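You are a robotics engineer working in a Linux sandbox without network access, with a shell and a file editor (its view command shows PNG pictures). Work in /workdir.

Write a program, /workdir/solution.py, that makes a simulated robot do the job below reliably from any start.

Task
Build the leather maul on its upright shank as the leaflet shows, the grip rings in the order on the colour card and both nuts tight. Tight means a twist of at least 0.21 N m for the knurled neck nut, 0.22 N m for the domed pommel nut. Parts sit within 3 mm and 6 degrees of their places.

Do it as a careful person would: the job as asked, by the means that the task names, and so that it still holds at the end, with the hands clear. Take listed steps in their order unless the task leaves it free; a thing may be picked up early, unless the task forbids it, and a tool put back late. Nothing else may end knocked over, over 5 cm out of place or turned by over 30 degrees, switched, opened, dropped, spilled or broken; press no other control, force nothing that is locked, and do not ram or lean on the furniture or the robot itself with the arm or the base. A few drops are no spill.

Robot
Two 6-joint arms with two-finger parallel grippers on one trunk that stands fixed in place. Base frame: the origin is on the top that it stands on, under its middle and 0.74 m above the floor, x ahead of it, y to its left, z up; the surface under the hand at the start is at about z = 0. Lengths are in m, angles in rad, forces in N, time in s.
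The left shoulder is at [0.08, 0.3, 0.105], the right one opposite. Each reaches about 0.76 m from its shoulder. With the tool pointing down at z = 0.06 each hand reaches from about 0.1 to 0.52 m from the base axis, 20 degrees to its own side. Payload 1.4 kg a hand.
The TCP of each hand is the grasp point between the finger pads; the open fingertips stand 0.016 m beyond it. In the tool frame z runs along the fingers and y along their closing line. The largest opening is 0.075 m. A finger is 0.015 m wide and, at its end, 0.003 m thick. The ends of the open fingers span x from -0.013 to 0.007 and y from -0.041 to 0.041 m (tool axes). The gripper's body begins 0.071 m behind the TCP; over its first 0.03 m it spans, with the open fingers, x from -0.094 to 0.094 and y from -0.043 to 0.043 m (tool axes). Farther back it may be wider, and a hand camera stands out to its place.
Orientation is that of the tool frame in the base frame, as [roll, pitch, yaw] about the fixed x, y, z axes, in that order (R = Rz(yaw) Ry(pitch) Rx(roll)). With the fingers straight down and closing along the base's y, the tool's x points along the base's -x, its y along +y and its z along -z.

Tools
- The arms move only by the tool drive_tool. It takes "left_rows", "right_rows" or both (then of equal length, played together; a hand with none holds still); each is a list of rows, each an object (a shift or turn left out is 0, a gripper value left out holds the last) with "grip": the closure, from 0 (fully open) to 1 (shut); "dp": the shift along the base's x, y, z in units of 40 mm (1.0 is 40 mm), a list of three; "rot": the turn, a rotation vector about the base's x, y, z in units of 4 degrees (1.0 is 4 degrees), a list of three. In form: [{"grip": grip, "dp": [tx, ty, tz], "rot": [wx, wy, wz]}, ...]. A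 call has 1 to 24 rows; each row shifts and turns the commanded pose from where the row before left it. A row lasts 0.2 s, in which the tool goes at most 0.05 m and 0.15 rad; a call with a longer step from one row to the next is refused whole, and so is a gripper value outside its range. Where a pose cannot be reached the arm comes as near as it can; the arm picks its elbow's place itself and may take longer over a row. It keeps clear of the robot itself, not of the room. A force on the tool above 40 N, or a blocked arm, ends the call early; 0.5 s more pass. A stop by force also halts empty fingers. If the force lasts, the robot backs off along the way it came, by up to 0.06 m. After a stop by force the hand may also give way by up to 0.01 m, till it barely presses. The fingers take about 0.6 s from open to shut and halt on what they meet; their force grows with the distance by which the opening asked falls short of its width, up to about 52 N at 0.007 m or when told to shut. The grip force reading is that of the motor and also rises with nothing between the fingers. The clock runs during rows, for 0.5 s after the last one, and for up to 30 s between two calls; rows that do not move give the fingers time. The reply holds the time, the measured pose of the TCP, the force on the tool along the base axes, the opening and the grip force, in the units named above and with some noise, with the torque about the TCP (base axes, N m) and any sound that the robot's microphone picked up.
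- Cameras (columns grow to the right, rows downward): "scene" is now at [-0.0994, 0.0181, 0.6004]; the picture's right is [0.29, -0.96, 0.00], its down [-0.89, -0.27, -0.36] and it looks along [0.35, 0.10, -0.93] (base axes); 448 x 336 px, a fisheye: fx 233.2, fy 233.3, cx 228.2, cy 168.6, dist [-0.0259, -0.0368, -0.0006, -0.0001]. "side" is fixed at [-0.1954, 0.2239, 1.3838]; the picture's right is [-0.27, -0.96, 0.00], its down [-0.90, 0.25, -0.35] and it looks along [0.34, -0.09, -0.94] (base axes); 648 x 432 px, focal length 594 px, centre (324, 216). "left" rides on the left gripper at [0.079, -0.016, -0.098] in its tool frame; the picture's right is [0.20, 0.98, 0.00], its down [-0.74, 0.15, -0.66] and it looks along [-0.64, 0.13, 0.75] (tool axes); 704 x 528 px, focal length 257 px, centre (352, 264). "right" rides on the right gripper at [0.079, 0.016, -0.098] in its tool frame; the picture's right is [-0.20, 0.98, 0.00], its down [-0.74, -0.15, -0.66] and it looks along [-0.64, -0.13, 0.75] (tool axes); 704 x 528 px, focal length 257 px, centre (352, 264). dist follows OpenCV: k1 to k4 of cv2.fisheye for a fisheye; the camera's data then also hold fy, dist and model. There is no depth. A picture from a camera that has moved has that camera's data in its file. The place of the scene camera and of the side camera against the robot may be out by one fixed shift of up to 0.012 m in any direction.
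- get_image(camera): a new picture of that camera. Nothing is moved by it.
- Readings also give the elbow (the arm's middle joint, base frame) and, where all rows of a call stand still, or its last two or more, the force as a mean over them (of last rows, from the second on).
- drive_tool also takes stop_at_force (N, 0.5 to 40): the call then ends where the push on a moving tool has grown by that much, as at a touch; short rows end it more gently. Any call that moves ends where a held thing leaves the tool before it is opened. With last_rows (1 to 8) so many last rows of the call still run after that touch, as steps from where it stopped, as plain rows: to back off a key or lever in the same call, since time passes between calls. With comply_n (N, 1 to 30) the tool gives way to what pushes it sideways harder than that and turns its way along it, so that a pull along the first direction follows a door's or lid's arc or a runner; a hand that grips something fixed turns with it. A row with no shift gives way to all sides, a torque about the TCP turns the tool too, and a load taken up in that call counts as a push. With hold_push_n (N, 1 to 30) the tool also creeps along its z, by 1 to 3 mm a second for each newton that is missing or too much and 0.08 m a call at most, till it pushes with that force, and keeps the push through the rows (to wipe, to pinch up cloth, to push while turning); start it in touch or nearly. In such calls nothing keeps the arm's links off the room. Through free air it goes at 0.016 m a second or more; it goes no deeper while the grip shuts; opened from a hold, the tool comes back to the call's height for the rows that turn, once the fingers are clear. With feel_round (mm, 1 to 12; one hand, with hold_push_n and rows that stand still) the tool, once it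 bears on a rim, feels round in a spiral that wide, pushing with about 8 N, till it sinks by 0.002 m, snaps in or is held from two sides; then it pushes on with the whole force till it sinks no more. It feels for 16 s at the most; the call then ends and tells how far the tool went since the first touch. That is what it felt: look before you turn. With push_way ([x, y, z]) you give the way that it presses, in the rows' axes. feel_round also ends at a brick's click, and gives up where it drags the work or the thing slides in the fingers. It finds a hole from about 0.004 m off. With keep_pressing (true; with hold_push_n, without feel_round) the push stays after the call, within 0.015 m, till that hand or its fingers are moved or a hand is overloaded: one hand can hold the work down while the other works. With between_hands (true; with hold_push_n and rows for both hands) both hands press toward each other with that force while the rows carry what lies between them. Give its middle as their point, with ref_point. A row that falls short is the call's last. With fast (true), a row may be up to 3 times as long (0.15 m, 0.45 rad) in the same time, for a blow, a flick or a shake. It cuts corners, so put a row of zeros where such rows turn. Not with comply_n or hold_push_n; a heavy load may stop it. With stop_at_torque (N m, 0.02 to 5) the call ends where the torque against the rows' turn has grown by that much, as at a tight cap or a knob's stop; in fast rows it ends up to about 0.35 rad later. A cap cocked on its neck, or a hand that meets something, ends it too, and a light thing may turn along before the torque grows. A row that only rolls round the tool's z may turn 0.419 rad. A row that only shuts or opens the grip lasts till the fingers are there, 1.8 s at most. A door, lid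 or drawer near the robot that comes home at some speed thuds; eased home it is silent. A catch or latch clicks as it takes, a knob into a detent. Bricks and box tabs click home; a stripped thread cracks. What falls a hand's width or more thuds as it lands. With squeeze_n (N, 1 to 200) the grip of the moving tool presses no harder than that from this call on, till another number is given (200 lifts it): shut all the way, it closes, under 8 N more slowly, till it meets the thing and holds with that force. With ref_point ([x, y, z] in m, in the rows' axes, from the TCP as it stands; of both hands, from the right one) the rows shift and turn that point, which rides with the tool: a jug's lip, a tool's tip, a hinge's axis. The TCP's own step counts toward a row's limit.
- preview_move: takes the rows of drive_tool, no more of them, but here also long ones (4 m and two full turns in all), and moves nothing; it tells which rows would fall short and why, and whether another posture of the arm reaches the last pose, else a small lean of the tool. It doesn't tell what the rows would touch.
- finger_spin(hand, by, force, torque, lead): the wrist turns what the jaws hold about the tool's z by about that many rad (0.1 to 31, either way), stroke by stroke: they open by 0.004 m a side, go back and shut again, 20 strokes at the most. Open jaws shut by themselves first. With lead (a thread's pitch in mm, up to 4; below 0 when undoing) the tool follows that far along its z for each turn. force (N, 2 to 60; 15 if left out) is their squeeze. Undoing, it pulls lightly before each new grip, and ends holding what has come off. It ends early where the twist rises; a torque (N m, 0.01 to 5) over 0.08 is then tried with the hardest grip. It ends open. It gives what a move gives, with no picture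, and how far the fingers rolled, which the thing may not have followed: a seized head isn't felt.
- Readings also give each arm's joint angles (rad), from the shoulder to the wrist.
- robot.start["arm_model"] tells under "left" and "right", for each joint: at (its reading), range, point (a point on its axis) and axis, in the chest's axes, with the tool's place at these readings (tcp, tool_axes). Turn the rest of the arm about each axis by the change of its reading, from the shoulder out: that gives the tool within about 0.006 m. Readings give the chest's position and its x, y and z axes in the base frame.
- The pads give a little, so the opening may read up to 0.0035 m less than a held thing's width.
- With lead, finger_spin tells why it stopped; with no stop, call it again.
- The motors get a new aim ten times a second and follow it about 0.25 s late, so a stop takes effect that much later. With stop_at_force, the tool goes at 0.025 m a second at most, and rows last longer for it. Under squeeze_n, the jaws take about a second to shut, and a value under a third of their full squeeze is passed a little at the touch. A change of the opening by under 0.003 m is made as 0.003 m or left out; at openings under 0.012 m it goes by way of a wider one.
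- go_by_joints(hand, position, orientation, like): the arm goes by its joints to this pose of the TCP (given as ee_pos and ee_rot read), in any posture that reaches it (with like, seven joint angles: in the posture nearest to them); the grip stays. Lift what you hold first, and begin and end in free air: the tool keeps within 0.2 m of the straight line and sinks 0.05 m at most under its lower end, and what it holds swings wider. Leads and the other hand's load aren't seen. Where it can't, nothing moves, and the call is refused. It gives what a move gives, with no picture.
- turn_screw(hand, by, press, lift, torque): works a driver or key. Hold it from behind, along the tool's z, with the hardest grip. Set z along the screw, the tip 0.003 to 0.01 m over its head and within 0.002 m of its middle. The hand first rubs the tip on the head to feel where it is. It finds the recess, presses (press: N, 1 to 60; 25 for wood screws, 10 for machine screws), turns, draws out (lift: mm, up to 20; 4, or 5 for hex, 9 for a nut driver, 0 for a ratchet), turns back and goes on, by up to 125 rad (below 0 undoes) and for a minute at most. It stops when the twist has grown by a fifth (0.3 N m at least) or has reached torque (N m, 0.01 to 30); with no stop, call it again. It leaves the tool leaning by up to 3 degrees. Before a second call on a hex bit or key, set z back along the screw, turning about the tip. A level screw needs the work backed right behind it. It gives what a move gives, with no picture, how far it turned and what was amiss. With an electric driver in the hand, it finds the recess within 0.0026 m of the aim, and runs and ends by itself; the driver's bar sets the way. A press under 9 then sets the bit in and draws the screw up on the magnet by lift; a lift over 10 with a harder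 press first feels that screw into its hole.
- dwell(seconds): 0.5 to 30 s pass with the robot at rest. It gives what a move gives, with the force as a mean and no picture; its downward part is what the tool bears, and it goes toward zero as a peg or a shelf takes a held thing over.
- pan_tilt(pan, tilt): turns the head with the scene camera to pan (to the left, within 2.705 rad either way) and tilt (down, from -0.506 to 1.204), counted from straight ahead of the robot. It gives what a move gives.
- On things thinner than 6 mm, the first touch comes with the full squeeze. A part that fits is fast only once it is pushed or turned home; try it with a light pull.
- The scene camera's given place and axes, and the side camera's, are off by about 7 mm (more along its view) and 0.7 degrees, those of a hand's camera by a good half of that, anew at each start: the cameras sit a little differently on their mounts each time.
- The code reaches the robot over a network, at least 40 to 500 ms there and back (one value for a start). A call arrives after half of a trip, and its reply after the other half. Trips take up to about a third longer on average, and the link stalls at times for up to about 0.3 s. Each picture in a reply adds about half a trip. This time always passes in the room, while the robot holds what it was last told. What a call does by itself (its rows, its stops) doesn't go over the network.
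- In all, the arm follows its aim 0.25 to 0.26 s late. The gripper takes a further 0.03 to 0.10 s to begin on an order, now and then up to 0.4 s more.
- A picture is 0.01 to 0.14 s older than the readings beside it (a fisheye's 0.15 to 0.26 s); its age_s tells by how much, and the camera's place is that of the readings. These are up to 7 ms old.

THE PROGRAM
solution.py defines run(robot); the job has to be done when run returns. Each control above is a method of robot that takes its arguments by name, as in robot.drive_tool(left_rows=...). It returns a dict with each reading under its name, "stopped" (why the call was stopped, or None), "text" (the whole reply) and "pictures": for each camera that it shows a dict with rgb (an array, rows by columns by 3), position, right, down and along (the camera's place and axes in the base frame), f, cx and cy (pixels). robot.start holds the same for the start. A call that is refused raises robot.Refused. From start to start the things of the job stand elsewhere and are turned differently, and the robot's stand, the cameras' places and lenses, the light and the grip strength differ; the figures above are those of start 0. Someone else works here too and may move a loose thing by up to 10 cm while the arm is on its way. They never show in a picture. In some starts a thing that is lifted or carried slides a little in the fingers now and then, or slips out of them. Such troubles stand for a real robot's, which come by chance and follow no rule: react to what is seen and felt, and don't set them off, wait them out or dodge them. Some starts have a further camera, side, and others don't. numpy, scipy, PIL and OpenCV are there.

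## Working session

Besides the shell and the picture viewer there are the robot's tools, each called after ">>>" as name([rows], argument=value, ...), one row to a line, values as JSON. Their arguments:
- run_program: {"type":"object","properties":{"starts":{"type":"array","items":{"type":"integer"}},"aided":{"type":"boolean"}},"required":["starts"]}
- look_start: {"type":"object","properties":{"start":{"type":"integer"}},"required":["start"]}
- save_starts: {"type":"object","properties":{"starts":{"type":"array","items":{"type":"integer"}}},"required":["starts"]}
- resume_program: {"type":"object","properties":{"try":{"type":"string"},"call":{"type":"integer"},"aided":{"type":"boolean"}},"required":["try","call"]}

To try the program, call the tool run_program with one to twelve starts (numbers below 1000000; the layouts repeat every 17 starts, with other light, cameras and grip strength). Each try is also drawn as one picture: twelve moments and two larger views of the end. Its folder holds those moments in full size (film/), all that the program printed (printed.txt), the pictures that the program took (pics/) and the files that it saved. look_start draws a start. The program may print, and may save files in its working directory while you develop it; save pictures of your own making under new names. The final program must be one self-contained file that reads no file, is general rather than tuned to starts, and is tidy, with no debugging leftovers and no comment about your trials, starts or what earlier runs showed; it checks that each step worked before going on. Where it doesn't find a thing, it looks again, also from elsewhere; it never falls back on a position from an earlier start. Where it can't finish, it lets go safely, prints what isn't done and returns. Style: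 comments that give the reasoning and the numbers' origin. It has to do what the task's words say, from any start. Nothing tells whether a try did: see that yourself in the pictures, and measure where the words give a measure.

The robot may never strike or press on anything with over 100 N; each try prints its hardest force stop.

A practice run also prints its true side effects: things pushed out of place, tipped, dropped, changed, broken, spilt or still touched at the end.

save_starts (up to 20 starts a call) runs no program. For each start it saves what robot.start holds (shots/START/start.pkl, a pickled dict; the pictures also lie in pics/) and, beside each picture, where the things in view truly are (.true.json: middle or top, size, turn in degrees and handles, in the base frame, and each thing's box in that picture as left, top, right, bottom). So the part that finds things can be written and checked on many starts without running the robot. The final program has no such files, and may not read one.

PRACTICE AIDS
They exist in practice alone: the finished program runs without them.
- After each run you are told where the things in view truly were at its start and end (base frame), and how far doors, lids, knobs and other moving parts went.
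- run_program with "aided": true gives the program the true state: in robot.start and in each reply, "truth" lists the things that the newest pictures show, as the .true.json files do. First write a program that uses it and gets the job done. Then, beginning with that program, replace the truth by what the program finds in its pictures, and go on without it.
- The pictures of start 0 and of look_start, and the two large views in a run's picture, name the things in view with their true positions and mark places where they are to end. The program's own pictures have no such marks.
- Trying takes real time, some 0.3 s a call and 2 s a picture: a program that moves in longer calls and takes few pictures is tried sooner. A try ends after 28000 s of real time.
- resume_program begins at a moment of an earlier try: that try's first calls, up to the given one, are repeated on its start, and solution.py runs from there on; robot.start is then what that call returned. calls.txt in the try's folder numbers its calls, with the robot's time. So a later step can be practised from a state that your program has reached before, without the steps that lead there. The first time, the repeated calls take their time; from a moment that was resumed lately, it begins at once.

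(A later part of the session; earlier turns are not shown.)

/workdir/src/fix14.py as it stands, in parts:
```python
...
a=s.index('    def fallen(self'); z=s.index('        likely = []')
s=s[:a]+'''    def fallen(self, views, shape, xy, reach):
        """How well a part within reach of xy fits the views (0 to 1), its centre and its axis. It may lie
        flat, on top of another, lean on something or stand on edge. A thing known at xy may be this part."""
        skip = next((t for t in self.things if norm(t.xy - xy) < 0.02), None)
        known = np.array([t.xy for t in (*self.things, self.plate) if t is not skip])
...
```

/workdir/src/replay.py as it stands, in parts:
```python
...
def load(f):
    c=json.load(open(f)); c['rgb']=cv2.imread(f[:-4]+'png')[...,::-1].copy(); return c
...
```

```bash
cd /workdir/src; cat p2_room.py; cat p0_head.txt
```

```text
from p1_arm import *  # build


# ---------------------------------------------------------------------------- the things

class Shape:
    """A turned part, given by the radius of the bore in its top face and by its outline as
    (radius, height) pairs, all in mm."""

    def __init__(self, name, bore, *outline):
        self.name, self.bore = name, bore / 1000
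        self.profile = np.array(outline) / 1000
        self.radius, self.height = self.profile.max(0)
        self.middle = self.height / 2
        # Fingertips go almost down to the table, but take the tall head above its middle.
        self.hold = 0.003 if self.height < 0.03 else 0.04
        self.bulk = np.hypot(self.radius, self.height / 2)
        angle = np.linspace(0, 2 * np.pi, 48, endpoint=False)
        self.points = np.array([[r * np.cos(a), r * np.sin(a), z - self.middle]
                                for r, z in self.profile for a in angle])


# Sizes of the kit, measured in calibrated pictures.
HEAD = Shape("head", 6.2, (25, 0), (28, 3), (28, 57), (25, 60))
WIDE_WASHER = Shape("wide washer", 6, (22, 0), (23, 1), (23, 7), (22, 8))
NECK_NUT = Shape("neck nut", 5.6, (15.5, 0), (16.3, 1), (16.3, 13), (15.5, 14))
RING = Shape("ring", 4.2, (15, 0), (16, 1), (16, 9), (15, 10))
SMALL_WASHER = Shape("small washer", 4.2, (15, 0), (16, 1), (16, 7), (15, 8))
POMMEL = Shape("pommel nut", 0, (14, 0), (17, 4), (18, 10), (17, 15), (14, 19), (7, 22))
# On its side the head has to be pinched at the height of its axis.
LYING_HEAD = Shape("head", 6.2, *HEAD.profile * 1000)
LYING_HEAD.hold = 0.022
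# The leaflet's order, from the bottom up.
ORDER = [HEAD, WIDE_WASHER, NECK_NUT] + [RING] * 9 + [SMALL_WASHER, POMMEL]
PLATE = np.array([0.09, 0.12, 0.008])    # the board under the socket
SOCKET_TOP = 0.020
SEATS = SOCKET_TOP + np.cumsum([0] + [shape.height for shape in ORDER])
TIP = 0.211                              # height of the shank's upper end
ROD = 0.004                              # radius of its upper half
LEAN = 30 * DEG                          # card and leaflet lean back by this
ARMS_APART = 0.04                        # the robot itself keeps its arms this far apart


class Box:
    """An upright box. `size` is along its heading, across it, and up."""

    def __init__(self, xy, yaw, size):
        self.xy, self.yaw, self.size = np.array(xy, float), yaw, np.array(size)

    def local(self, points):
        return (points - at_height(self.xy, 0)) @ turn(2, self.yaw)

    def distance(self, points):
        return norm(np.maximum(abs(self.local(points)) - self.size * [0.5, 0.5, 1], 0))


class Sign(Box):
    """Card or leaflet: a sheet that leans back over its foot and faces against its heading."""

    def distance(self, points):
        x, _, z = np.moveaxis(self.local(points), -1, 0)
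        return np.maximum(super().distance(points), z * np.sin(LEAN) - (x + self.size[0] / 2) * np.cos(LEAN))

    def face(self, right, up):
        """Points of the sheet, counted from the middle of its lower edge."""
        local = np.stack(np.broadcast_arrays(up * np.sin(LEAN) - self.size[0] / 2, -right, up * np.cos(LEAN)), -1)
        return at_height(self.xy, 0) + local @ turn(2, self.yaw).T


CARD_SIZE = (0.100, 0.200, 0.135)
LEAFLET_SIZE = (0.193, 0.420, 0.265)
# The card's nine colour stripes, from number 1 at the head end: 0.064 wide, 0.01 high.
STRIPES = 0.0305 + 0.01137 * np.arange(9)
STRIPE_MIDDLE = 0.004


class Room:
    """What is known to stand on the table, and how far points are from it."""

    def __init__(self, start):
        self.arms = [Arm(start, hand) for hand in ("left", "right")]
        self.things = []
        self.card = self.leaflet = self.plate = None
        self.base_plates = [Box(arm.foot[:2], 0, (0.072, 0.2, 0.006)) for arm in self.arms]
        self.guarded = [Box(arm.foot[:2], 0, (0.075, 0.215, 0.06)) for arm in self.arms]
        self.built = SOCKET_TOP           # how high the shank is filled
        self.jostled = False              # whether it may have been left leaning
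        # Until the survey is done, the head's camera and each arm can be 25 mm out.
        self.doubt = 0.04

    def other(self, arm):
        return self.arms[arm is self.arms[0]]

    def posts(self, skip=None):
        """Upright cylinders as x, y, radius, top."""
        posts = [(-0.02, 0, 0.06, 0.25), (-0.07, 0, 0.06, 0.7)]      # the head's mast leans back
        posts += [(*thing.xy, thing.shape.radius, thing.shape.height) for thing in self.things if thing is not skip]
        if self.plate and skip is not self.plate:
            # The socket, then head, grip and rod with the 2 to 3 mm that they can lean.
            steps = (0.033, SOCKET_TOP), (0.03, min(self.built, SEATS[2])), (0.019, self.built), (ROD + 0.003, TIP)
            posts += [(*self.plate.xy, *step) for step in steps]
        return np.array(posts)

    def distance(self, points, skip=None):
        """Distance to all but the table top and the arms."""
        under = self.plate if skip in self.things and self.floor(skip.xy, skip.shape) else None
        return np.minimum(cylinder_distance(points, self.posts(skip)), self.box_distance(points, under))

    def box_distance(self, points, skip=None):
        boxes = (self.card, self.leaflet, self.plate, *self.base_plates)
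        return np.min([box.distance(points) for box in boxes if box not in (None, skip)], 0)

    def floor(self, xy, shape):
        """How much the plate raises a part at xy: 5 mm if it leans on the edge, 8 mm if on top."""
        return 0.006 * (self.plate.distance(at_height(xy, 0)) < shape.radius - 0.005)

    def arm_distance(self, points, arm):
        centres, radii = arm.balls()
        nearest = (cdist(points.reshape(-1, 3), centres) - radii).min(1).reshape(points.shape[:-1])
        return np.minimum(nearest, base_distance(points, arm.true_foot()))

    def guard_distance(self, arm, q, gap):
        """For each ball of the hand, the distance to where the robot refuses to take it: near the
        feet, the shoulder and the upper arm. It goes by its readings; the sizes are from preview_move."""
        centres = arm.balls(q, gap, 0 * arm.errors)[0]
        hand, upper_arm = centres[..., :-10, :], centres[..., -5:, :]
        shoulder = arm.foot + turn(2, q[..., :1]) @ [0.033, 0, 0.105]
        return np.min([norm(hand - shoulder) - 0.042, norm(hand[..., None, :] - upper_arm[..., None, :, :]).min(-1) - 0.032,
                       *(box.distance(hand) for box in self.guarded), base_distance(hand, arm.foot)], 0)

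    def clearance(self, arm, q, gap=None, touching=None, alone=False):
        """Free space around the arm at postures q. With `touching`, fingers and load may meet
        that thing and the table; with `alone`, all of the other arm but its base is taken to be away."""
        centres, radii = arm.balls(q, gap)
        hand = len(radii) - 10
        free = np.minimum(self.distance(centres) - self.doubt, centres[..., 2])
        if touching:
            working = list(range(2 * len(FINGER_BALLS))) + [hand - 1] * bool(arm.load)
            free[..., working] = self.distance(centres[..., working, :], touching)
        other = self.other(arm)
        apart = base_distance(centres, other.true_foot()) if alone else self.arm_distance(centres, other)
        free = np.minimum(free, apart - ARMS_APART)
        free[..., :hand] = np.minimum(free[..., :hand], self.guard_distance(arm, q, gap))
        return (free - radii).min(-1)

    def in_sight(self, arm, q, points, stop_short=0.035):
        """Whether the camera of the arm at posture q has a free line to each point."""
        samples = sight_lines(arm.camera(q)[0], points, stop_short)
        free = np.minimum(self.distance(samples), self.arm_distance(samples, self.other(arm)))
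        return np.minimum(free, base_distance(samples, arm.true_foot())).min(0) > 0


def sight_lines(eye, points, stop_short):
    rays = points - eye
    return eye + np.linspace(0.02, norm(rays) - stop_short, 40)[..., None] * unit(rays)


def cylinder_distance(points, posts):
    flat = points.reshape(-1, 3)
    beside = np.maximum(cdist(flat[:, :2], posts[:, :2]) - posts[:, 2], 0)
    above = np.maximum(flat[:, 2:] - posts[:, 3], 0)
    return np.sqrt((beside * beside + above * above).min(1)).reshape(points.shape[:-1])


def base_distance(points, foot):
    return cylinder_distance(points, np.array([[*foot[:2], 0.055, 0.155]]))
"""Builds the leather maul on its upright shank.

1. The head's camera finds shank, card and leaflet. Each hand then photographs the parts from
   several sides, which gives their places and, with them, how each arm truly stands.
2. The rings' order is read from the colour card; the parts are told apart by size and colour.
3. Each part is taken at a slant, lined up over the shank's tip by both hand cameras, let down
   the rod and seen to sit on its seat. The nuts are run down and tightened by swinging the hand
   round the shank.
4. After a fault the hands are cleared, the part is looked for afresh, and the step is repeated.

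Lengths are in m and angles in rad, in the base frame, unless something else is said.
"""
```

```bash
cd /workdir/src; cat tr.py; cat chk.py; cat drops.py; cat build.py; ls /workdir; ls /workdir/runs 2>/dev/null | tail -20
```

```text
import sys,pickle
log=pickle.load(open(f'/workdir/runs/{sys.argv[1]}/log.pkl','rb')); last=None
for i,(n,kw,r) in enumerate(log):
    T=r.get('truth') or []
    h=[(t['centre'],t.get('tilt')) for t in (T.values() if isinstance(T,dict) else T) if sys.argv[2] in t['name']]
    if h and h!=last: print(i,h); last=h
# summary of dev runs: python3 chk.py PREFIX
import sys,glob,pickle,re,os,numpy as np
for d in sorted(glob.glob(f'/workdir/runs/{sys.argv[1]}*')):
    if not os.path.exists(d+'/notes.txt'): print(d,'no notes'); continue
    L=open(d+'/notes.txt').read().split('\n')
    print('==',d.split('/')[-1],L[-2][:14])
    for l in L:
        if re.search(r'TROUBLE|caught|straighten|press home|fallen|stray|topple|relay|Traceback|   ! |leant',l): print('  ',l[:int(sys.argv[2]) if len(sys.argv)>2 else 130])
# where each part that left the fingers came to lie
import sys,glob,pickle,numpy as np
np.set_printoptions(precision=3,suppress=True,linewidth=200)
for d in sorted(sum((glob.glob(f'/workdir/runs/{a}*') for a in sys.argv[1:]),[])):
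    try: log=pickle.load(open(d+'/log.pkl','rb'))
    except Exception: continue
    for i,(n,kw,r) in enumerate(log):
        if 'left the tool' not in (r.get('stopped') or ''): continue
        h='left' if 'left_rows' in kw else 'right'; p=np.array(r[h+'_ee_pos']); T=[]
        before=[(k,t) for k in range(i-1,i-6,-1) for t in log[k][2].get('truth') or [] if h+'_ee_pos' in log[k][2] and np.linalg.norm(np.array(t['centre'])-log[k][2][h+'_ee_pos'])<.035]
        name=before[0][1]['name'] if before else '?'
        old=[np.array(t['centre']) for k in range(max(i-12,0),i) for t in log[k][2].get('truth') or []]
        for k in range(i,min(i+12,len(log))):
            for t in log[k][2].get('truth') or []:
                c=np.array(t['centre'])
                if t['name']==name and not any(np.linalg.norm(c-o)<.003 for o in old): T.append((c,t['tilt']))
        print(d[-11:],i,name,'hand at',p,'thud' in r['text'],'->',T[0] if T else None,T[-1] if T else None)
"""python3 build.py [dev]: concatenate the sections into solution.py"""
import sys,glob,os
os.chdir('/workdir/src'); dev=len(sys.argv)>1
out=open('p0_head.txt').read() if os.path.exists('p0_head.txt') else ''
for f in sorted(glob.glob('p[1-9]_*.py')):
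    L=[l for l in open(f).read().split('\n') if not l.endswith('# build') and (dev or not l.endswith('# dev'))]
    out+='\n'.join(L).rstrip('\n')+'\n'
if dev:
    out=out.replace('from dev_note import','import sys; sys.path.insert(0,"/workdir/src")\nfrom dev_note import',1)+'\nimport dev_note\nrun=dev_note.logged(run,globals())\n'
    out=out.replace('print(f"Trying again','note("TROUBLE",trouble); print(f"Trying again').replace('print(f"Stopped','note("STOPPED",trouble); print(f"Stopped')
else:
    while '\n\n\n\n' in out: out=out.replace('\n\n\n\n','\n\n\n')
open('/workdir/solution.py','w').write(out); compile(out,'s','exec'); print(len(out.split('\n')),'lines')
dev
pics
runs
shots
solution.py
src
start0
view
046_start197
046_start198
048_start199
048_start200
048_start201
048_start202
048_start203
048_start204
049_start205
049_start206
049_start207
049_start208
049_start209
049_start218
050_start210
050_start211
050_start212
050_start213
050_start214
050_start215
```

```bash
cd /workdir/src; cat p6_look.py; cat dev_note.py
```

```text
from p5_move import *  # build


# ---------------------------------------------------------------------------- finding things

# Places on the table that one of the arms can reach, 4 cm apart.
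CELLS = at_height(grid(np.arange(-0.08, 0.65, 0.04), np.arange(-0.68, 0.69, 0.04)), 0.005)
SEATED = 0.004        # a part on its seat shows within 2 mm of it, and the next one 8 mm or more off


class Finder(Mover):
    """Moves the cameras about and keeps the map up to date."""

    def picture(self, arm):
        return self.robot.get_image(camera=arm.hand)["pictures"][arm.hand]

    def view(self, arm):
        return self.room.view(self.picture(arm), arm)

    def overview(self, pan=0.0, tilt=1.0):
        self.robot.pan_tilt(pan=pan, tilt=tilt)
        # The fisheye's picture is up to 0.26 s old, so the head has to rest first.
        self.robot.dwell(seconds=0.5)
        return self.room.view(self.robot.get_image(camera="scene")["pictures"]["scene"])

    def raise_hands(self):
        """Nothing is known of the table yet, so the hands go straight up and then back."""
        for arm in self.room.arms:
            self.grip(arm, FULL_GAP)
            self.slide(arm, at_height(arm.tool()[0], 0.27), aim(0.0, 38 * DEG), step=0.03)
            self.slide(arm, *arm.tool(self.rests(arm)[0]), step=0.03)

    def find_fixtures(self):
        """The shank's plate, the card and the leaflet, roughly, from the head's camera."""
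        far = np.arange(0.25, 0.76, 0.012), np.arange(-0.7, 0.71, 0.012), np.arange(-60, 61, 4) * DEG
        near = np.arange(0.12, 0.55, 0.008), np.arange(-0.5, 0.51, 0.008), np.arange(-90, 90, 15) * DEG
        wanted = [(Box, PLATE, plate_template(PLATE, 0.008), grid(*near)),
                  (Sign, CARD_SIZE, sign_template(CARD_SIZE, 0.012), grid(*far)),
                  (Sign, LEAFLET_SIZE, sign_template(LEAFLET_SIZE, 0.012), grid(*far))]
        best, views = [(0, None)] * 3, []
        for pan, tilt in ((0, 1.0), (0.5, 0.9), (-0.5, 0.9), (0, 0.7)):
            views.append(self.overview(pan, tilt))
            for k, (kind, size, template, poses) in enumerate(wanted):
                pose, score = best_pose(views[-1:], template, poses)
                if score > best[k][0]:
                    best[k] = score, kind(pose[:2], pose[2], size)
            note('fixtures', [(round(s, 2), b.xy, round(b.yaw / DEG)) for s, b in best])  # dev
            if min(score for score, _ in best) > 0.6:
                break
        for name, (score, _) in zip(("shank", "colour card", "leaflet"), best):
            if score < 0.45:
                raise Trouble(f"the {name} was not found")
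        self.room.plate, self.room.card, self.room.leaflet = (box for _, box in best)
        self.room.add_overview(views[0])

    def scan(self, arm, points, weights, used):
        """Look from where the most of these weighted points show well, and unlike the `used`
        postures. Returns the picture and how well each point showed, or None."""
        def quality(q):
            framed, rays = arm.frames(q, points)
            steep = -unit(rays)[..., 2]
            # Within 0.3 m a ring is over 27 px wide; at 0.5 m, or under 25 degrees, its bore is lost.
            return framed * np.clip((0.5 - norm(rays)) / 0.2, 0, 1) * np.clip((steep - 0.42) / 0.2, 0, 1)

        def share(q):
            worth = quality(q) * weights
            counted = worth > 0.02 * worth.max()
            return worth[counted] @ self.room.in_sight(arm, q, points[counted]) / worth.sum()

        postures = arm.poses[:2000]
        merit = quality(postures) @ weights
        for q in used:
            merit[norm(postures - q) < 0.5] = 0
        if not self.go_to_best(arm, postures, merit, share):
            return None
        used.append(arm.q)
        picture = self.picture(arm)
        self.room.add_look(self.room.view(picture, arm))
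        note('scan', arm.hand, len(self.room.things))  # dev
        return picture, quality(arm.q) * self.room.in_sight(arm, arm.q, points)

    def survey(self):
        """Calibrate each arm on seven pictures of the parts, then refine the fixtures' places."""
        room, views = self.room, []
        boxes = room.plate, room.card, room.leaflet
        edges = [sign.face(np.array([-0.4, 0, 0.4]) * sign.size[1], 0.005) for sign in boxes[1:]]
        marks = np.vstack([[at_height(t.xy, 0.005) for t in (*room.things, room.plate)], *edges])
        points = np.vstack([marks, CELLS])
        for arm in room.arms:
            weights = np.r_[np.ones(len(marks)), 0.04 * np.exp(-(norm(CELLS[:, :2] - room.plate.xy) / 0.35) ** 2)]
            used, pictures = [], []
            while len(used) < 7 or room.looks[arm] < 5 and len(used) < 12:
                picture, shown = self.scan(arm, points, weights, used) or (None, None)
                if picture is None:
                    break
                pictures.append(picture)
                weights *= 1 - 0.5 * shown
            if room.looks[arm] < 3:
                raise Trouble(f"the {arm.hand} hand sees too few parts to be calibrated")
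            # In the median of the pictures only the fingers stay sharp.
            room.add_fingers(room.view(dict(pictures[0], rgb=np.median([p["rgb"] for p in pictures], 0)), arm))
            views += [(picture, arm) for picture in pictures]
            self.park(arm)
        views = [room.view(picture, arm) for picture, arm in views]
        for box, template in zip(boxes, (plate_template, sign_template, sign_template)):
            pose = np.r_[box.xy, box.yaw]
            for slack, span in ((0.006, 0.036), (0.003, 0.006), (0.0015, 0.002)):
                around = grid(*[np.linspace(-span, span, 13)] * 2, np.linspace(-1, 1, 7) * min(span / box.size[1] * 2, 0.2))
                pose = best_pose(views, template(box.size, slack), pose + around)[0]
            note('refined', (pose[:2] - box.xy) * 1e3, (pose[2] - box.yaw) / DEG, pose[:2] * 1e3)  # dev
            box.xy, box.yaw = pose[:2], pose[2]
        room.doubt = 0.0
        note('fingers', [len(f) for f in room.fingers.values()])  # dev

    def look_at(self, arm, points, merit, used=(), depth=0.035, allowed=lambda q: True):
        """Take the arm to where all the points are in view, which lie at most `depth` inside
        what is looked at, and away from the `used` postures. `merit` rates lines of sight."""
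        framed, rays = arm.frames(arm.poses, points)
        merit = framed.all(1) * merit(rays.mean(1)) * (1 - 0.05 * norm(arm.poses - arm.q))
        for q in used:
            merit[norm(arm.poses - q) < 0.6] = 0
        return self.go_to_best(arm, arm.poses, merit,
                               lambda q: self.room.in_sight(arm, q, points, depth).all() and allowed(q))

    def inspect(self, arm, thing):
        """Whether the part shows at its place from one of two good viewpoints."""
        middle = at_height(thing.xy, thing.shape.middle)
        points = middle + 0.8 * thing.shape.bulk * np.vstack([UP, turn(2, np.arange(4) * np.pi / 2)[:, 0]])

        def merit(ray):
            return np.exp(-((norm(ray) - 0.2) / 0.1) ** 2) * np.clip(-unit(ray)[:, 2] - 0.5, 0, 0.3)

        used = []
        while len(used) < 2 and thing in self.room.things and self.look_at(arm, points, merit, used, 2 * thing.shape.bulk):
            used.append(arm.q)
            if thing in self.room.add_look(self.view(arm)):
                return True
        return False

    def read_card(self):
        room = self.room
        corners = room.card.face(np.array([-0.04, 0.06, -0.04, 0.06]), np.array([0.02, 0.02, 0.13, 0.13]))
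        facing = unit(np.cross(corners[2] - corners[0], corners[1] - corners[0]))

        def merit(ray):
            return unit(ray) @ facing * 0.2 / np.maximum(norm(ray), 0.2)

        for arm in sorted(room.arms, key=lambda arm: norm(arm.foot[:2] - room.card.xy)):
            used = []
            while len(used) < 3 and self.look_at(arm, corners, merit, used):
                used.append(arm.q)
                if room.read_card(self.view(arm)):
                    return
            self.park(arm)
        raise Trouble("the colour card could not be read")

    def find(self, index, near=None):
        """Each part is told from the others with more certainty when all are known. So the table
        is searched while any from `index` on is missing: first `near` where one was lost, then
        wherever the head's camera shows something new. If that ends without it, the result is
        the place of anything unknown that has shown."""
        room = self.room
        unseen, bares = np.ones(len(CELLS)), []
        used = {arm: [] for arm in room.arms}
        for look in range(24):
            if not room.missing(index):
                note('assigned', room.costs.round(0))  # dev
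                return None
            note('assign', room.costs.round(0))  # dev
            if look % 8 == (0 if near is None else 2):
                for arm in room.arms:
                    self.park(arm)
                for pan in (0, 0.6, -0.6)[:1 + 2 * (look > 2)]:
                    room.add_overview(self.overview(pan, 1.1))
            hints = [t for t in room.things if not t.sightings]
            weights = np.exp(-(norm(CELLS[:, :2] - room.plate.xy) / 0.4) ** 2)
            if near is not None:
                weights += 10 * np.exp(-(norm(CELLS[:, :2] - near) / 0.12) ** 2)
            points = np.vstack([CELLS, *(at_height(t.xy, 0.005) for t in hints)])
            weights = np.r_[weights * unseen, np.full(len(hints), 30)]
            focus = weights @ points / weights.sum()
            # The nearer arm takes two looks out of three.
            arm = sorted(room.arms, key=lambda arm: norm(arm.foot - focus))[look % 3 == 2]
            self.park(room.other(arm))
            picture, shown = self.scan(arm, points, weights, used[arm]) or (None, np.zeros(len(points)))
            bares += [room.bare(room.view(picture, arm))] if picture else []
            unseen *= 1 - 0.85 * shown[:len(CELLS)]
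            ruled_out = [t for t, well in zip(hints, shown[len(CELLS):]) if well > 0.5 and not t.sightings]
            room.things = [t for t in room.things if t not in ruled_out]
        room.things = [t for t in room.things if t.sightings]
        return room.stray(bares, room.missing(index)[0]) if bares and room.missing(index) else None

    def surround(self, xy):
        """Up to five views of the table round xy, from different sides."""
        weights, views = np.exp(-(norm(CELLS[:, :2] - xy) / 0.08) ** 2), []
        for arm in sorted(self.room.arms, key=lambda arm: -norm(arm.foot[:2] - xy)):
            self.park(self.room.other(arm))
            used = []
            for _ in range(5 - len(views) if arm.foot[1] * xy[1] > 0 else 2 * (abs(xy[1]) < 0.15)):
                seen = self.scan(arm, CELLS, weights, used)
                if seen:
                    views.append(self.room.view(seen[0], arm))
                    weights = weights * (1 - 0.5 * seen[1])
        return views

    def rise(self, index, arm):
        """How far over its seat a part shows on the shank; None if the stack ends below it. It is
        enough if `arm`, which has just left the part, sees it seated; else more views are added."""
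        room, shape = self.room, ORDER[index]
        centre = at_height(room.plate.xy, SEATS[index] + shape.middle)
        rises = np.arange(-0.016, np.clip(TIP - SEATS[index], 0.03, 0.09), 0.0005)
        points = centre + np.array([[0, 0, -0.01], [0, 0, 0.03]])

        def merit(ray):
            slope = np.arcsin(-unit(ray)[:, 2])
            return np.exp(-((norm(ray) - 0.17) / 0.1) ** 2 - ((slope - 0.3) / 0.4) ** 2)

        scores, used, rise = [], {each: [] for each in room.arms}, -1
        for k, viewer in enumerate([arm] + 2 * sorted(room.arms, key=lambda each: norm(each.foot - centre))):
            if viewer and (k == 0 or self.look_at(viewer, points, merit, used[viewer], 0.05)):
                used[viewer].append(viewer.q)
                view = self.view(viewer)
                scores.append(view.stack_ends(shape, centre, rises))
                score = np.mean(scores, 0)
                # The plain head shows with a score of 0.3 to 0.6, the other parts with 0.5 to 0.9,
                # and the background of the bare rod with up to 0.4 in a single view.
                rise = rises[score.argmax()] if score.max() > (0.23 if arm and shape is HEAD else 0.33) else -1
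                note('   rise', rise * 1e3, score.max(), 'this view', rises[scores[-1].argmax()] * 1e3, scores[-1].max())  # dev
                dump_seat(view, room, index, rise)  # dev
                if abs(rise) < SEATED and (arm or len(scores) > 2):
                    break
        return rise if rise > -SEATED else None
import numpy as np
np.set_printoptions(precision=2,suppress=True,linewidth=190)
CLOCK=[0,0]; NOTES=[]; QUIET=[False]
def note(*a):
    a=[(round(float(x),3) if isinstance(x,(float,np.floating)) else x) for x in a]
    s=f'[{CLOCK[0]:.0f}s #{CLOCK[1]}] '+' '.join(str(x).replace('\n','') for x in a); NOTES.append(s)
    if not QUIET[0]: print(s)
import pickle,cv2
TRUTH=[None]; DUMPS=[]; LAST={}
def _pack(view):
    return dict(p=view.p,R=view.R,f=view.f,centre=view.centre,hand=view.arm.hand,q=view.q,pic=LAST.get('n'),truth=TRUTH[0],clock=tuple(CLOCK))
def dump(view,arm,room,rod,part,rise):
    p,R=arm.tool(view.q if view.arm is arm else None)
    DUMPS.append(dict(_pack(view),kind='align',worker=arm.hand,tool=(p,R),gap=arm.gap,shape=arm.load.shape.name,load=(arm.load.centre.copy(),arm.load.axes.copy()),xy=room.plate.xy.copy(),built=room.built,rod=rod,part=part,rise=rise))
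def dump_seat(view,room,index,shift):
    DUMPS.append(dict(_pack(view),kind='seat',xy=room.plate.xy.copy(),index=index,shift=shift))
def true_state(b,arm):
    if not LAST.get('aided'): return
    T=b.robot.get_image(camera=arm.hand).get('truth') or []
    sh=[t for t in T if 'shank' in t['name']]; hi=[t for t in T if t['centre'][2]>.21]
    if sh and hi:
        p,R=arm.tool(); h=np.cross(R[:,1],[0,0,1]); d=np.array(hi[0]['centre'])-[*sh[0]['centre'][:2],.211+arm.load.shape.middle]
        note('   TRUE along,side,up',np.array([d@h,d@R[:,1],d[2]])*1e3,'tilt',hi[0]['tilt'],'model up',((p+R@arm.load.centre)[2]-.211-arm.load.shape.middle)*1e3)
def true_nut(b,arm,shape):
    T=[t for t in b.robot.log[-1][2].get('truth') or [] if shape.name.split()[0] in t['name'] or 'shank' in t['name']]
    if T: note('   TRUE nut',[(t['centre'][2],t['yaw'],t['tilt']) for t in T])
DROP=[]
class Log:
    def __init__(s,robot):
        s.r=robot; s.start=robot.start; s.Refused=robot.Refused; s.log=[('start',{},s.strip(robot.start))]; LAST['aided']='truth' in robot.start; LAST['n']=0
    def strip(s,r):
        r=dict(r); r['pictures']={c:{k:v for k,v in p.items() if k!='rgb'} for c,p in r.get('pictures',{}).items()}; return r
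    def __getattr__(s,n):
        f=getattr(s.r,n)
        def g(**kw):
            if n=='drive_tool' and DROP and DROP[0] is not None:
                key=DROP[1]+'_rows'; rows=kw.get(key) or []; moving=[x for x in rows if 'dp' in x]
                if moving and DROP[0]<len(moving):
                    k=DROP[0]; DROP[0]=None
                    note('INJECT row',k,'of',len(moving))
                    g(**{key:(moving[:k]+[dict(x,grip=DROP[2]) for x in moving[k:k+3]])[-24:]}); r=g(**{key:[{'grip':1}]})
                    note('INJECTED at',np.array(r[DROP[1]+'_ee_pos']))
                    return dict(r,stopped='injected: the held thing left the tool')
                DROP[0]-=len(moving)
            r=f(**kw); s.log.append((n,kw,s.strip(r))); CLOCK[0]=r.get('clock',CLOCK[0]); CLOCK[1]+=1
            if r.get('pictures'): LAST['n']+=1; TRUTH[0]=r.get('truth')
            ex=[l for l in r.get('text','').split('\n') if l and not l.startswith(('stops so far','clock','left_','right_','chest','head pan')) and 'joints allow' not in l]
            if ex and n!='get_image': note('   !',n,' '.join(ex)[:300])
            return r
        return g
import copyreg,os
G={}
class P(pickle.Pickler):
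    def persistent_id(s,o):
        if isinstance(o,Log): return 'robot'
        if type(o).__name__=='Shape':
            return [k for k,v in G.items() if v is o][0]
        if isinstance(o,type) and G.get(o.__name__) is o and o.__name__!='Rotation': return o.__name__
    def reducer_override(s,o):
        if not isinstance(o,type) and G.get(type(o).__name__) is type(o): return (blank,(type(o),),o.__dict__)
        return NotImplemented
def blank(c): return object.__new__(c)
class U(pickle.Unpickler):
    def persistent_load(s,k): return G[k]
def checkpoint(b,tag=''):
    if os.path.exists('/workdir/src/stop_after') and b.done>int(open('/workdir/src/stop_after').read()): raise KeyError('stop')
    poses=[a.poses for a in b.room.arms]
    for a in b.room.arms: a.poses=None
    with open(f'ck_{CLOCK[1]}.pkl','wb') as f: P(f).dump(b)
    for a,p in zip(b.room.arms,poses): a.poses=p
    note('checkpoint',tag)
def restore(path,g,robot=None):
    G.update(g); G['robot']=robot
    b=U(open(path,'rb')).load()
    for a in b.room.arms: a.poses=a._free_poses()
    CLOCK[1]=int(path.split('_')[-1][:-4])
    return b
def logged(fn,g):
    def run(robot):
        import traceback,time
        L=Log(robot); QUIET[0]=True; G.update(g); t0=time.time()
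        if os.path.exists('/workdir/src/inject'):
            chance=float(open('/workdir/src/inject').read()); rng=np.random.default_rng(); carry=g['Builder'].carry
            def patched(self,arm,*a,**k):
                if rng.random()<chance*(.4 if self.faults>2 else 1): DROP[:]=[int(rng.integers(1,22)),arm.hand,max(1-(arm.gap+.008)/.075,0)]
                try: return carry(self,arm,*a,**k)
                finally: DROP[:]=[]
            g['Builder'].carry=patched
        try:
            if 'arm_model' in robot.start and not robot.start.get('clock') and not os.path.exists('/workdir/src/force_resume'): fn(L)
            else:
                g['note']=note; exec(open('/workdir/src/resume.py').read(),dict(g,robot=L,restore=lambda p:restore('/workdir/runs/'+p,g,L),LAST=LAST))
        except Exception: note(traceback.format_exc().replace('\n',' | ')); print(traceback.format_exc()[-900:])
        finally:
            pickle.dump(L.log,open('log.pkl','wb')); pickle.dump(DUMPS,open('dumps.pkl','wb')); open('notes.txt','w').write('\n'.join(NOTES)+'\n'); print('end',CLOCK,LAST['n'],round(time.time()-t0))
    return run
```

```bash
cd /workdir/src; export OMP_NUM_THREADS=1; python3 tr.py 050_start215 neck | cut -c1-150 | head -30; for r in 048_start199 048_start200 048_start201 048_start202 048_start203 048_start204 049_start205 049_start206 049_start207 049_start208 049_start209 049_start218 050_start210 050_start211 050_start212 050_start213 050_start214; do echo $r $(python3 tr.py $r neck 2>/dev/null| tail -1 | cut -c1-80) $(python3 tr.py $r pommel 2>/dev/null| tail -1 | cut -c1-80); done; python3 chk.py 050_start215 | head -30
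```

```text
0 [([0.158, -0.26, 0.007], 0)]
181 [([0.159, -0.26, 0.04], 0)]
182 [([0.173, -0.247, 0.007], 0)]
202 [([0.172, -0.246, 0.007], 0)]
203 [([0.172, -0.244, 0.034], 2)]
204 [([0.196, -0.131, 0.007], 0)]
239 [([0.193, -0.135, 0.039], 1)]
240 [([0.229, -0.011, 0.052], 1)]
241 [([0.23, -0.009, 0.238], 0)]
242 [([0.145, 0.002, 0.007], 180)]
383 [([0.144, 0.001, 0.007], 180)]
384 [([0.142, 0.007, 0.038], 178)]
385 [([0.228, 0.006, 0.053], 180)]
386 [([0.23, 0.006, 0.239], 180)]
387 [([0.328, 0.008, 0.227], 180)]
388 [([0.328, 0.008, 0.228], 180)]
389 [([0.33, 0.005, 0.229], 180)]
390 [([0.33, 0.006, 0.227], 180)]
391 [([0.329, 0.006, 0.228], 180)]
394 [([0.327, 0.01, 0.23], 180)]
397 [([0.327, 0.011, 0.223], 180)]
398 [([0.327, 0.01, 0.225], 180)]
399 [([0.328, 0.01, 0.226], 180)]
403 [([0.329, 0.01, 0.203], 179)]
404 [([0.328, 0.011, 0.19], 180)]
405 [([0.328, 0.011, 0.179], 180)]
406 [([0.329, 0.011, 0.166], 180)]
407 [([0.329, 0.011, 0.154], 180)]
408 [([0.328, 0.011, 0.142], 180)]
409 [([0.328, 0.01, 0.136], 180)]
048_start199 1086 [([0.33, 0.01, 0.095], 0)] 1101 [([0.33, 0.01, 0.21], 0)]
048_start200 1076 [([0.33, -0.19, 0.095], 0)] 1076 [([0.33, -0.19, 0.21], 0)]
048_start201 0 [([0.145, 0.046, 0.007], 0)] 0 [([0.35, 0.06, 0.011], 0)]
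048_start202 980 [([0.33, 0.01, 0.095], 0)] 994 [([0.33, 0.01, 0.21], 0)]
048_start203 1248 [([0.28, -0.14, 0.095], 0)] 1248 [([0.28, -0.14, 0.21], 0)]
048_start204 343 [([0.28, 0.06, 0.095], 0)] 0 [([0.154, 0.087, 0.011], 0)]
049_start205 1011 [([0.28, 0.01, 0.095], 0)] 1016 [([0.28, 0.01, 0.21], 0)]
049_start206 1346 [([0.33, 0.01, 0.095], 0)] 1351 [([0.33, 0.01, 0.21], 0)]
049_start207 3124 [([0.33, 0.01, 0.095], 0)] 0 [([0.439, -0.199, 0.011], 0)]
049_start208 1497 [([0.33, 0.21, 0.095], 0)] 1497 [([0.33, 0.21, 0.21], 0)]
049_start209 1502 [([0.33, 0.01, 0.095], 0)] 1502 [([0.33, 0.01, 0.21], 0)]
049_start218 1262 [([0.33, 0.21, 0.095], 0)] 1262 [([0.33, 0.21, 0.21], 0)]
050_start210 1171 [([0.33, 0.01, 0.095], 0)] 1186 [([0.33, 0.01, 0.21], 0)]
050_start211 0 [([0.23, -0.289, 0.007], 0)] 0 [([0.116, -0.04, 0.011], 0)]
050_start212 1143 [([0.33, -0.19, 0.095], 0)] 1143 [([0.33, -0.19, 0.21], 0)]
050_start213 3726 [([0.33, 0.01, 0.095], 0)] 0 [([0.143, -0.079, 0.011], 0)]
050_start214 1034 [([0.33, 0.06, 0.095], 0)] 1039 [([0.33, 0.06, 0.21], 0)]
== 050_start215 [7248s #3503] 
   [188s #87] caught [ 2.14  2.54 77.04] 11.638 [-1.  -1.6  5.9]
   [227s #107] straighten 7.6
   [238s #110] straighten 7.3
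   [248s #113] straighten 7.6
   [293s #137]    ! drive_tool stopped in row 4 (left hand): the held thing left the tool; the commanded pose is now the measured one
   [293s #137] TROUBLE the left arm was stopped (stopped in row 4 (left hand): the held thing left the tool; the commanded pose is no
   [358s #172] relay [ 0.15 -0.26] [ 0.18 -0.24] [-22.68 -20.    19.55 -20.  ]
   [379s #183] TROUBLE the right arm was stopped (injected: the held thing left the tool)
   [431s #205] TROUBLE the left arm was stopped (injected: the held thing left the tool)
   [498s #229] fallen 5 0.216 [0.28 0.04 0.02] [0.   0.42 0.91]
   [528s #242]    ! drive_tool heard: thud, thud
   [531s #243] TROUBLE the right arm was stopped (injected: the held thing left the tool)
   [559s #254] straighten 7.6
   [569s #257] straighten 7.6
   [581s #261] straighten 7.6
   [676s #310] straighten 7.6
   [688s #314] straighten 7.6
   [699s #317] straighten 7.6
   [724s #331] TROUBLE the neck nut is not on the shank
   [809s #362] fallen 5 0.176 [ 0.37 -0.07  0.02] [0. 0. 1.]
   [860s #377] fallen 5 0.178 [ 0.37 -0.07  0.02] [0. 0. 1.]
   [1348s #621] TROUBLE the neck nut does not get tight
   [1803s #843] TROUBLE the neck nut does not get tight
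   [2252s #1060] TROUBLE the neck nut does not get tight
   [2713s #1287] TROUBLE the neck nut does not get tight
   [3159s #1503] TROUBLE the neck nut does not get tight
   [3624s #1733] TROUBLE the neck nut does not get tight
   [4070s #1948] TROUBLE the neck nut does not get tight
   [4534s #2176] TROUBLE the neck nut does not get tightTraceback (most recent call last):
  File "/workdir/src/tr.py", line 6, in <module>
    if h and h!=last: print(i,h); last=h
                      ~~~~~^^^^^
BrokenPipeError: [Errno 32] Broken pipe
```

```bash
cd /workdir/src; cat crops.py; cat replay.py
```

```text
# python3 crops.py RUN x y first last [n]
import sys,json,glob,os,cv2,numpy as np
run=sys.argv[1]; P=np.array([float(sys.argv[2]),float(sys.argv[3]),0.005+0.025*(len(sys.argv)>7)]); a,b=int(sys.argv[4]),int(sys.argv[5]); n=int(sys.argv[6]) if len(sys.argv)>6 else 12
fs=sorted(glob.glob(f'/workdir/runs/{run}/pics/*.json'),key=lambda f:int(os.path.basename(f).split('_')[0]))
out=[]
for f in fs:
    k=int(os.path.basename(f).split('_')[0])
    if not a<=k<=b or 'scene' in f or 'side' in f: continue
    c=json.load(open(f)); R=np.array([c['right'],c['down'],c['along']]); l=R@(P-c['position'])
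    if l[2]<0.05 or np.linalg.norm(l)>0.45: continue
    u,v=c['cx']+c['f']*l[0]/l[2],c['cy']+c['f']*l[1]/l[2]
    if not(20<u<684 and 20<v<400): continue
    im=cv2.imread(f[:-4]+'png'); s=c['f']*0.075/l[2]
    M=np.array([[120/s,0,120-u*120/s],[0,120/s,120-v*120/s]]); t=cv2.warpAffine(im,M,(240,240),flags=cv2.INTER_CUBIC)
    cv2.putText(t,os.path.basename(f)[:-5],(3,14),0,.5,(0,0,255),1); out.append(t)
out=out[:n]; print(len(out),'ok')
while len(out)%4: out.append(np.zeros_like(out[0]))
cv2.imwrite('/workdir/view/a.png',np.vstack([np.hstack(out[i:i+4]) for i in range(0,len(out),4)]))
import sys,json,glob,os,pickle,cv2
from p7_job import *
import dev_note
def pics(run):
    out={}
    for f in glob.glob(f'/workdir/runs/{run}/pics/*.json'):
        k,c=os.path.basename(f)[:-5].split('_')[:2]
        if 'true' not in f and int(k): out[int(k)]=(c,f)
    return dict(sorted(out.items()))
def load(f):
    c=json.load(open(f)); c['rgb']=cv2.imread(f[:-4]+'png')[...,::-1].copy(); return c
class Fake:
    def __init__(s,start): s.start=start
def rebuild(run,last):
    """map from the survey pictures (numbers up to last)"""
    start=pickle.load(open(f'/workdir/shots/{run.split("start")[1]}/start.pkl','rb'))
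    b=Builder(Fake(start)); P=pics(run); room=b.room
    it=iter([f for k,(c,f) in P.items() if c=='scene'])
    b.overview=lambda pan=0,tilt=1: room.view(load(next(it)))
    b.find_fixtures()
    seq={a:iter([f for k,(c,f) in P.items() if c==a.hand and k<=last]) for a in room.arms}
    def scan(arm,points,weights,used):
        f=next(seq[arm],None)
        if not f: return None
        p=load(f); v=room.view(p,arm); used.append(v.q); room.add_look(v); return p,np.zeros(len(points))
    b.scan=scan; b.park=lambda a:True
    b.survey()
    for k,(c,f) in P.items():
        if k>last and c in('left','right') and room.read_card(room.view(load(f),room.arms[c=='right'])): break
    del b.scan,b.park,b.overview
    room.things=[t for t in room.things if t.sightings]; room.assign(0); room.adjust()
    return b
def views(b,run,a,z):
    if not hasattr(b.room,'swatches'):
        b.room.swatches={c:[] for c in (None,*b.room.arms)}
        for k,(c,f) in pics(run).items():
            if k<70 and c in('left','right'): b.room.view(load(f),b.room.arms[c=='right'])
    return {k:b.room.view(load(f),b.room.arms[c=='right']) for k,(c,f) in pics(run).items() if a<=k<=z and c in('left','right')}
def save(b,path):
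    dev_note.G.update(vars(sys.modules['p7_job'])); b.robot=None
    for a in b.room.arms: a.poses=None
    with open(path,'wb') as f: dev_note.P(f).dump(b)
```

```bash
cd /workdir/src; export OMP_NUM_THREADS=1; python3 - <<'E'
import pickle,glob,os
log=pickle.load(open('/workdir/runs/050_start215/log.pkl','rb'))
fs=sorted(int(os.path.basename(f).split('_')[0]) for f in glob.glob('/workdir/runs/050_start215/pics/*.png'))
fs=[f for f in fs if f]
calls=[i for i,(n,kw,r) in enumerate(log) if n=='get_image']
print([(c,f) for c,f in zip(calls,fs) if 150<c<400])
E
```

```text
[(157, 192), (158, 193), (162, 197), (172, 208), (175, 211), (190, 228), (195, 233), (212, 252), (216, 257), (218, 259), (223, 264), (226, 268), (229, 271), (233, 275), (291, 337), (293, 339), (296, 343), (299, 346), (302, 349), (323, 371), (325, 374), (328, 377), (331, 380), (337, 386), (340, 389), (344, 394), (347, 397), (351, 401), (354, 404), (358, 409), (360, 411), (362, 413), (366, 417), (369, 420), (373, 425), (375, 427), (377, 429), (380, 432), (392, 445), (393, 446), (395, 448), (396, 449)]
```

```bash
cd /workdir/src; export OMP_NUM_THREADS=1; python3 crops.py 050_start215 0.145 0.002 337 432 8 && cp ../view/a.png ../view/b.png && python3 crops.py 050_start215 0.196 -0.131 250 276 4 && python3 -c "
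import cv2,numpy as np
cv2.imwrite('/workdir/view/a.png',np.vstack([cv2.imread('/workdir/view/b.png'),cv2.imread('/workdir/view/a.png')])); print('done')"
```

```text
8 ok
4 ok
done
```

View /workdir/view/a.png

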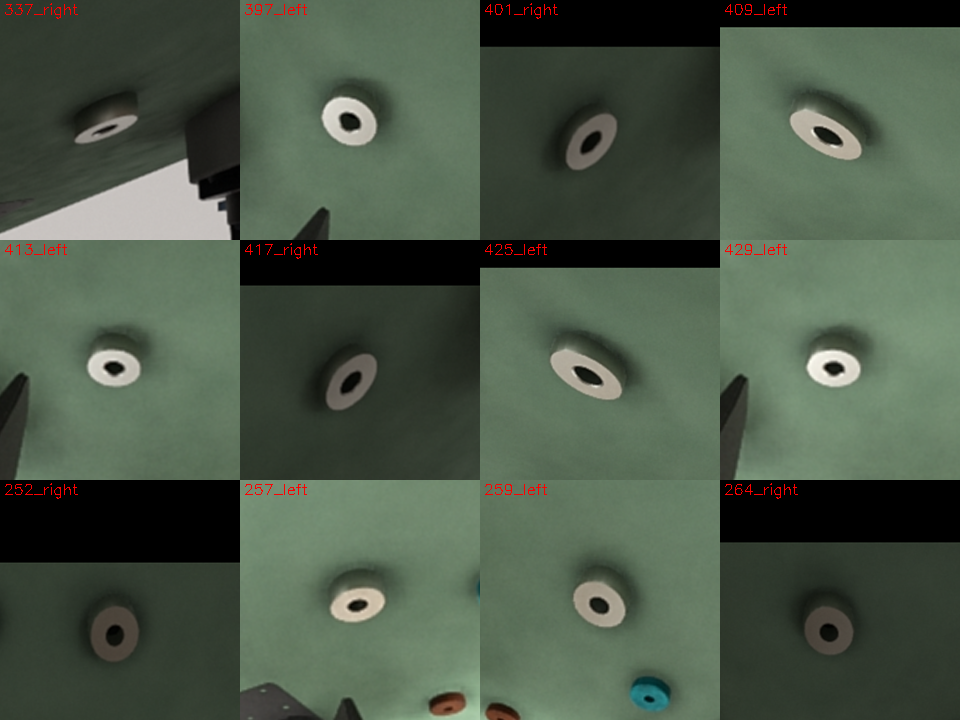

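```bash
cd /workdir/src; rm inject; python3 build.py dev; df -h /workdir | tail -1; du -sh /workdir/runs
```

```text
2305 lines
/dev/vda        252G  8.9G   73G  11% /
7.4G	/workdir/runs
```

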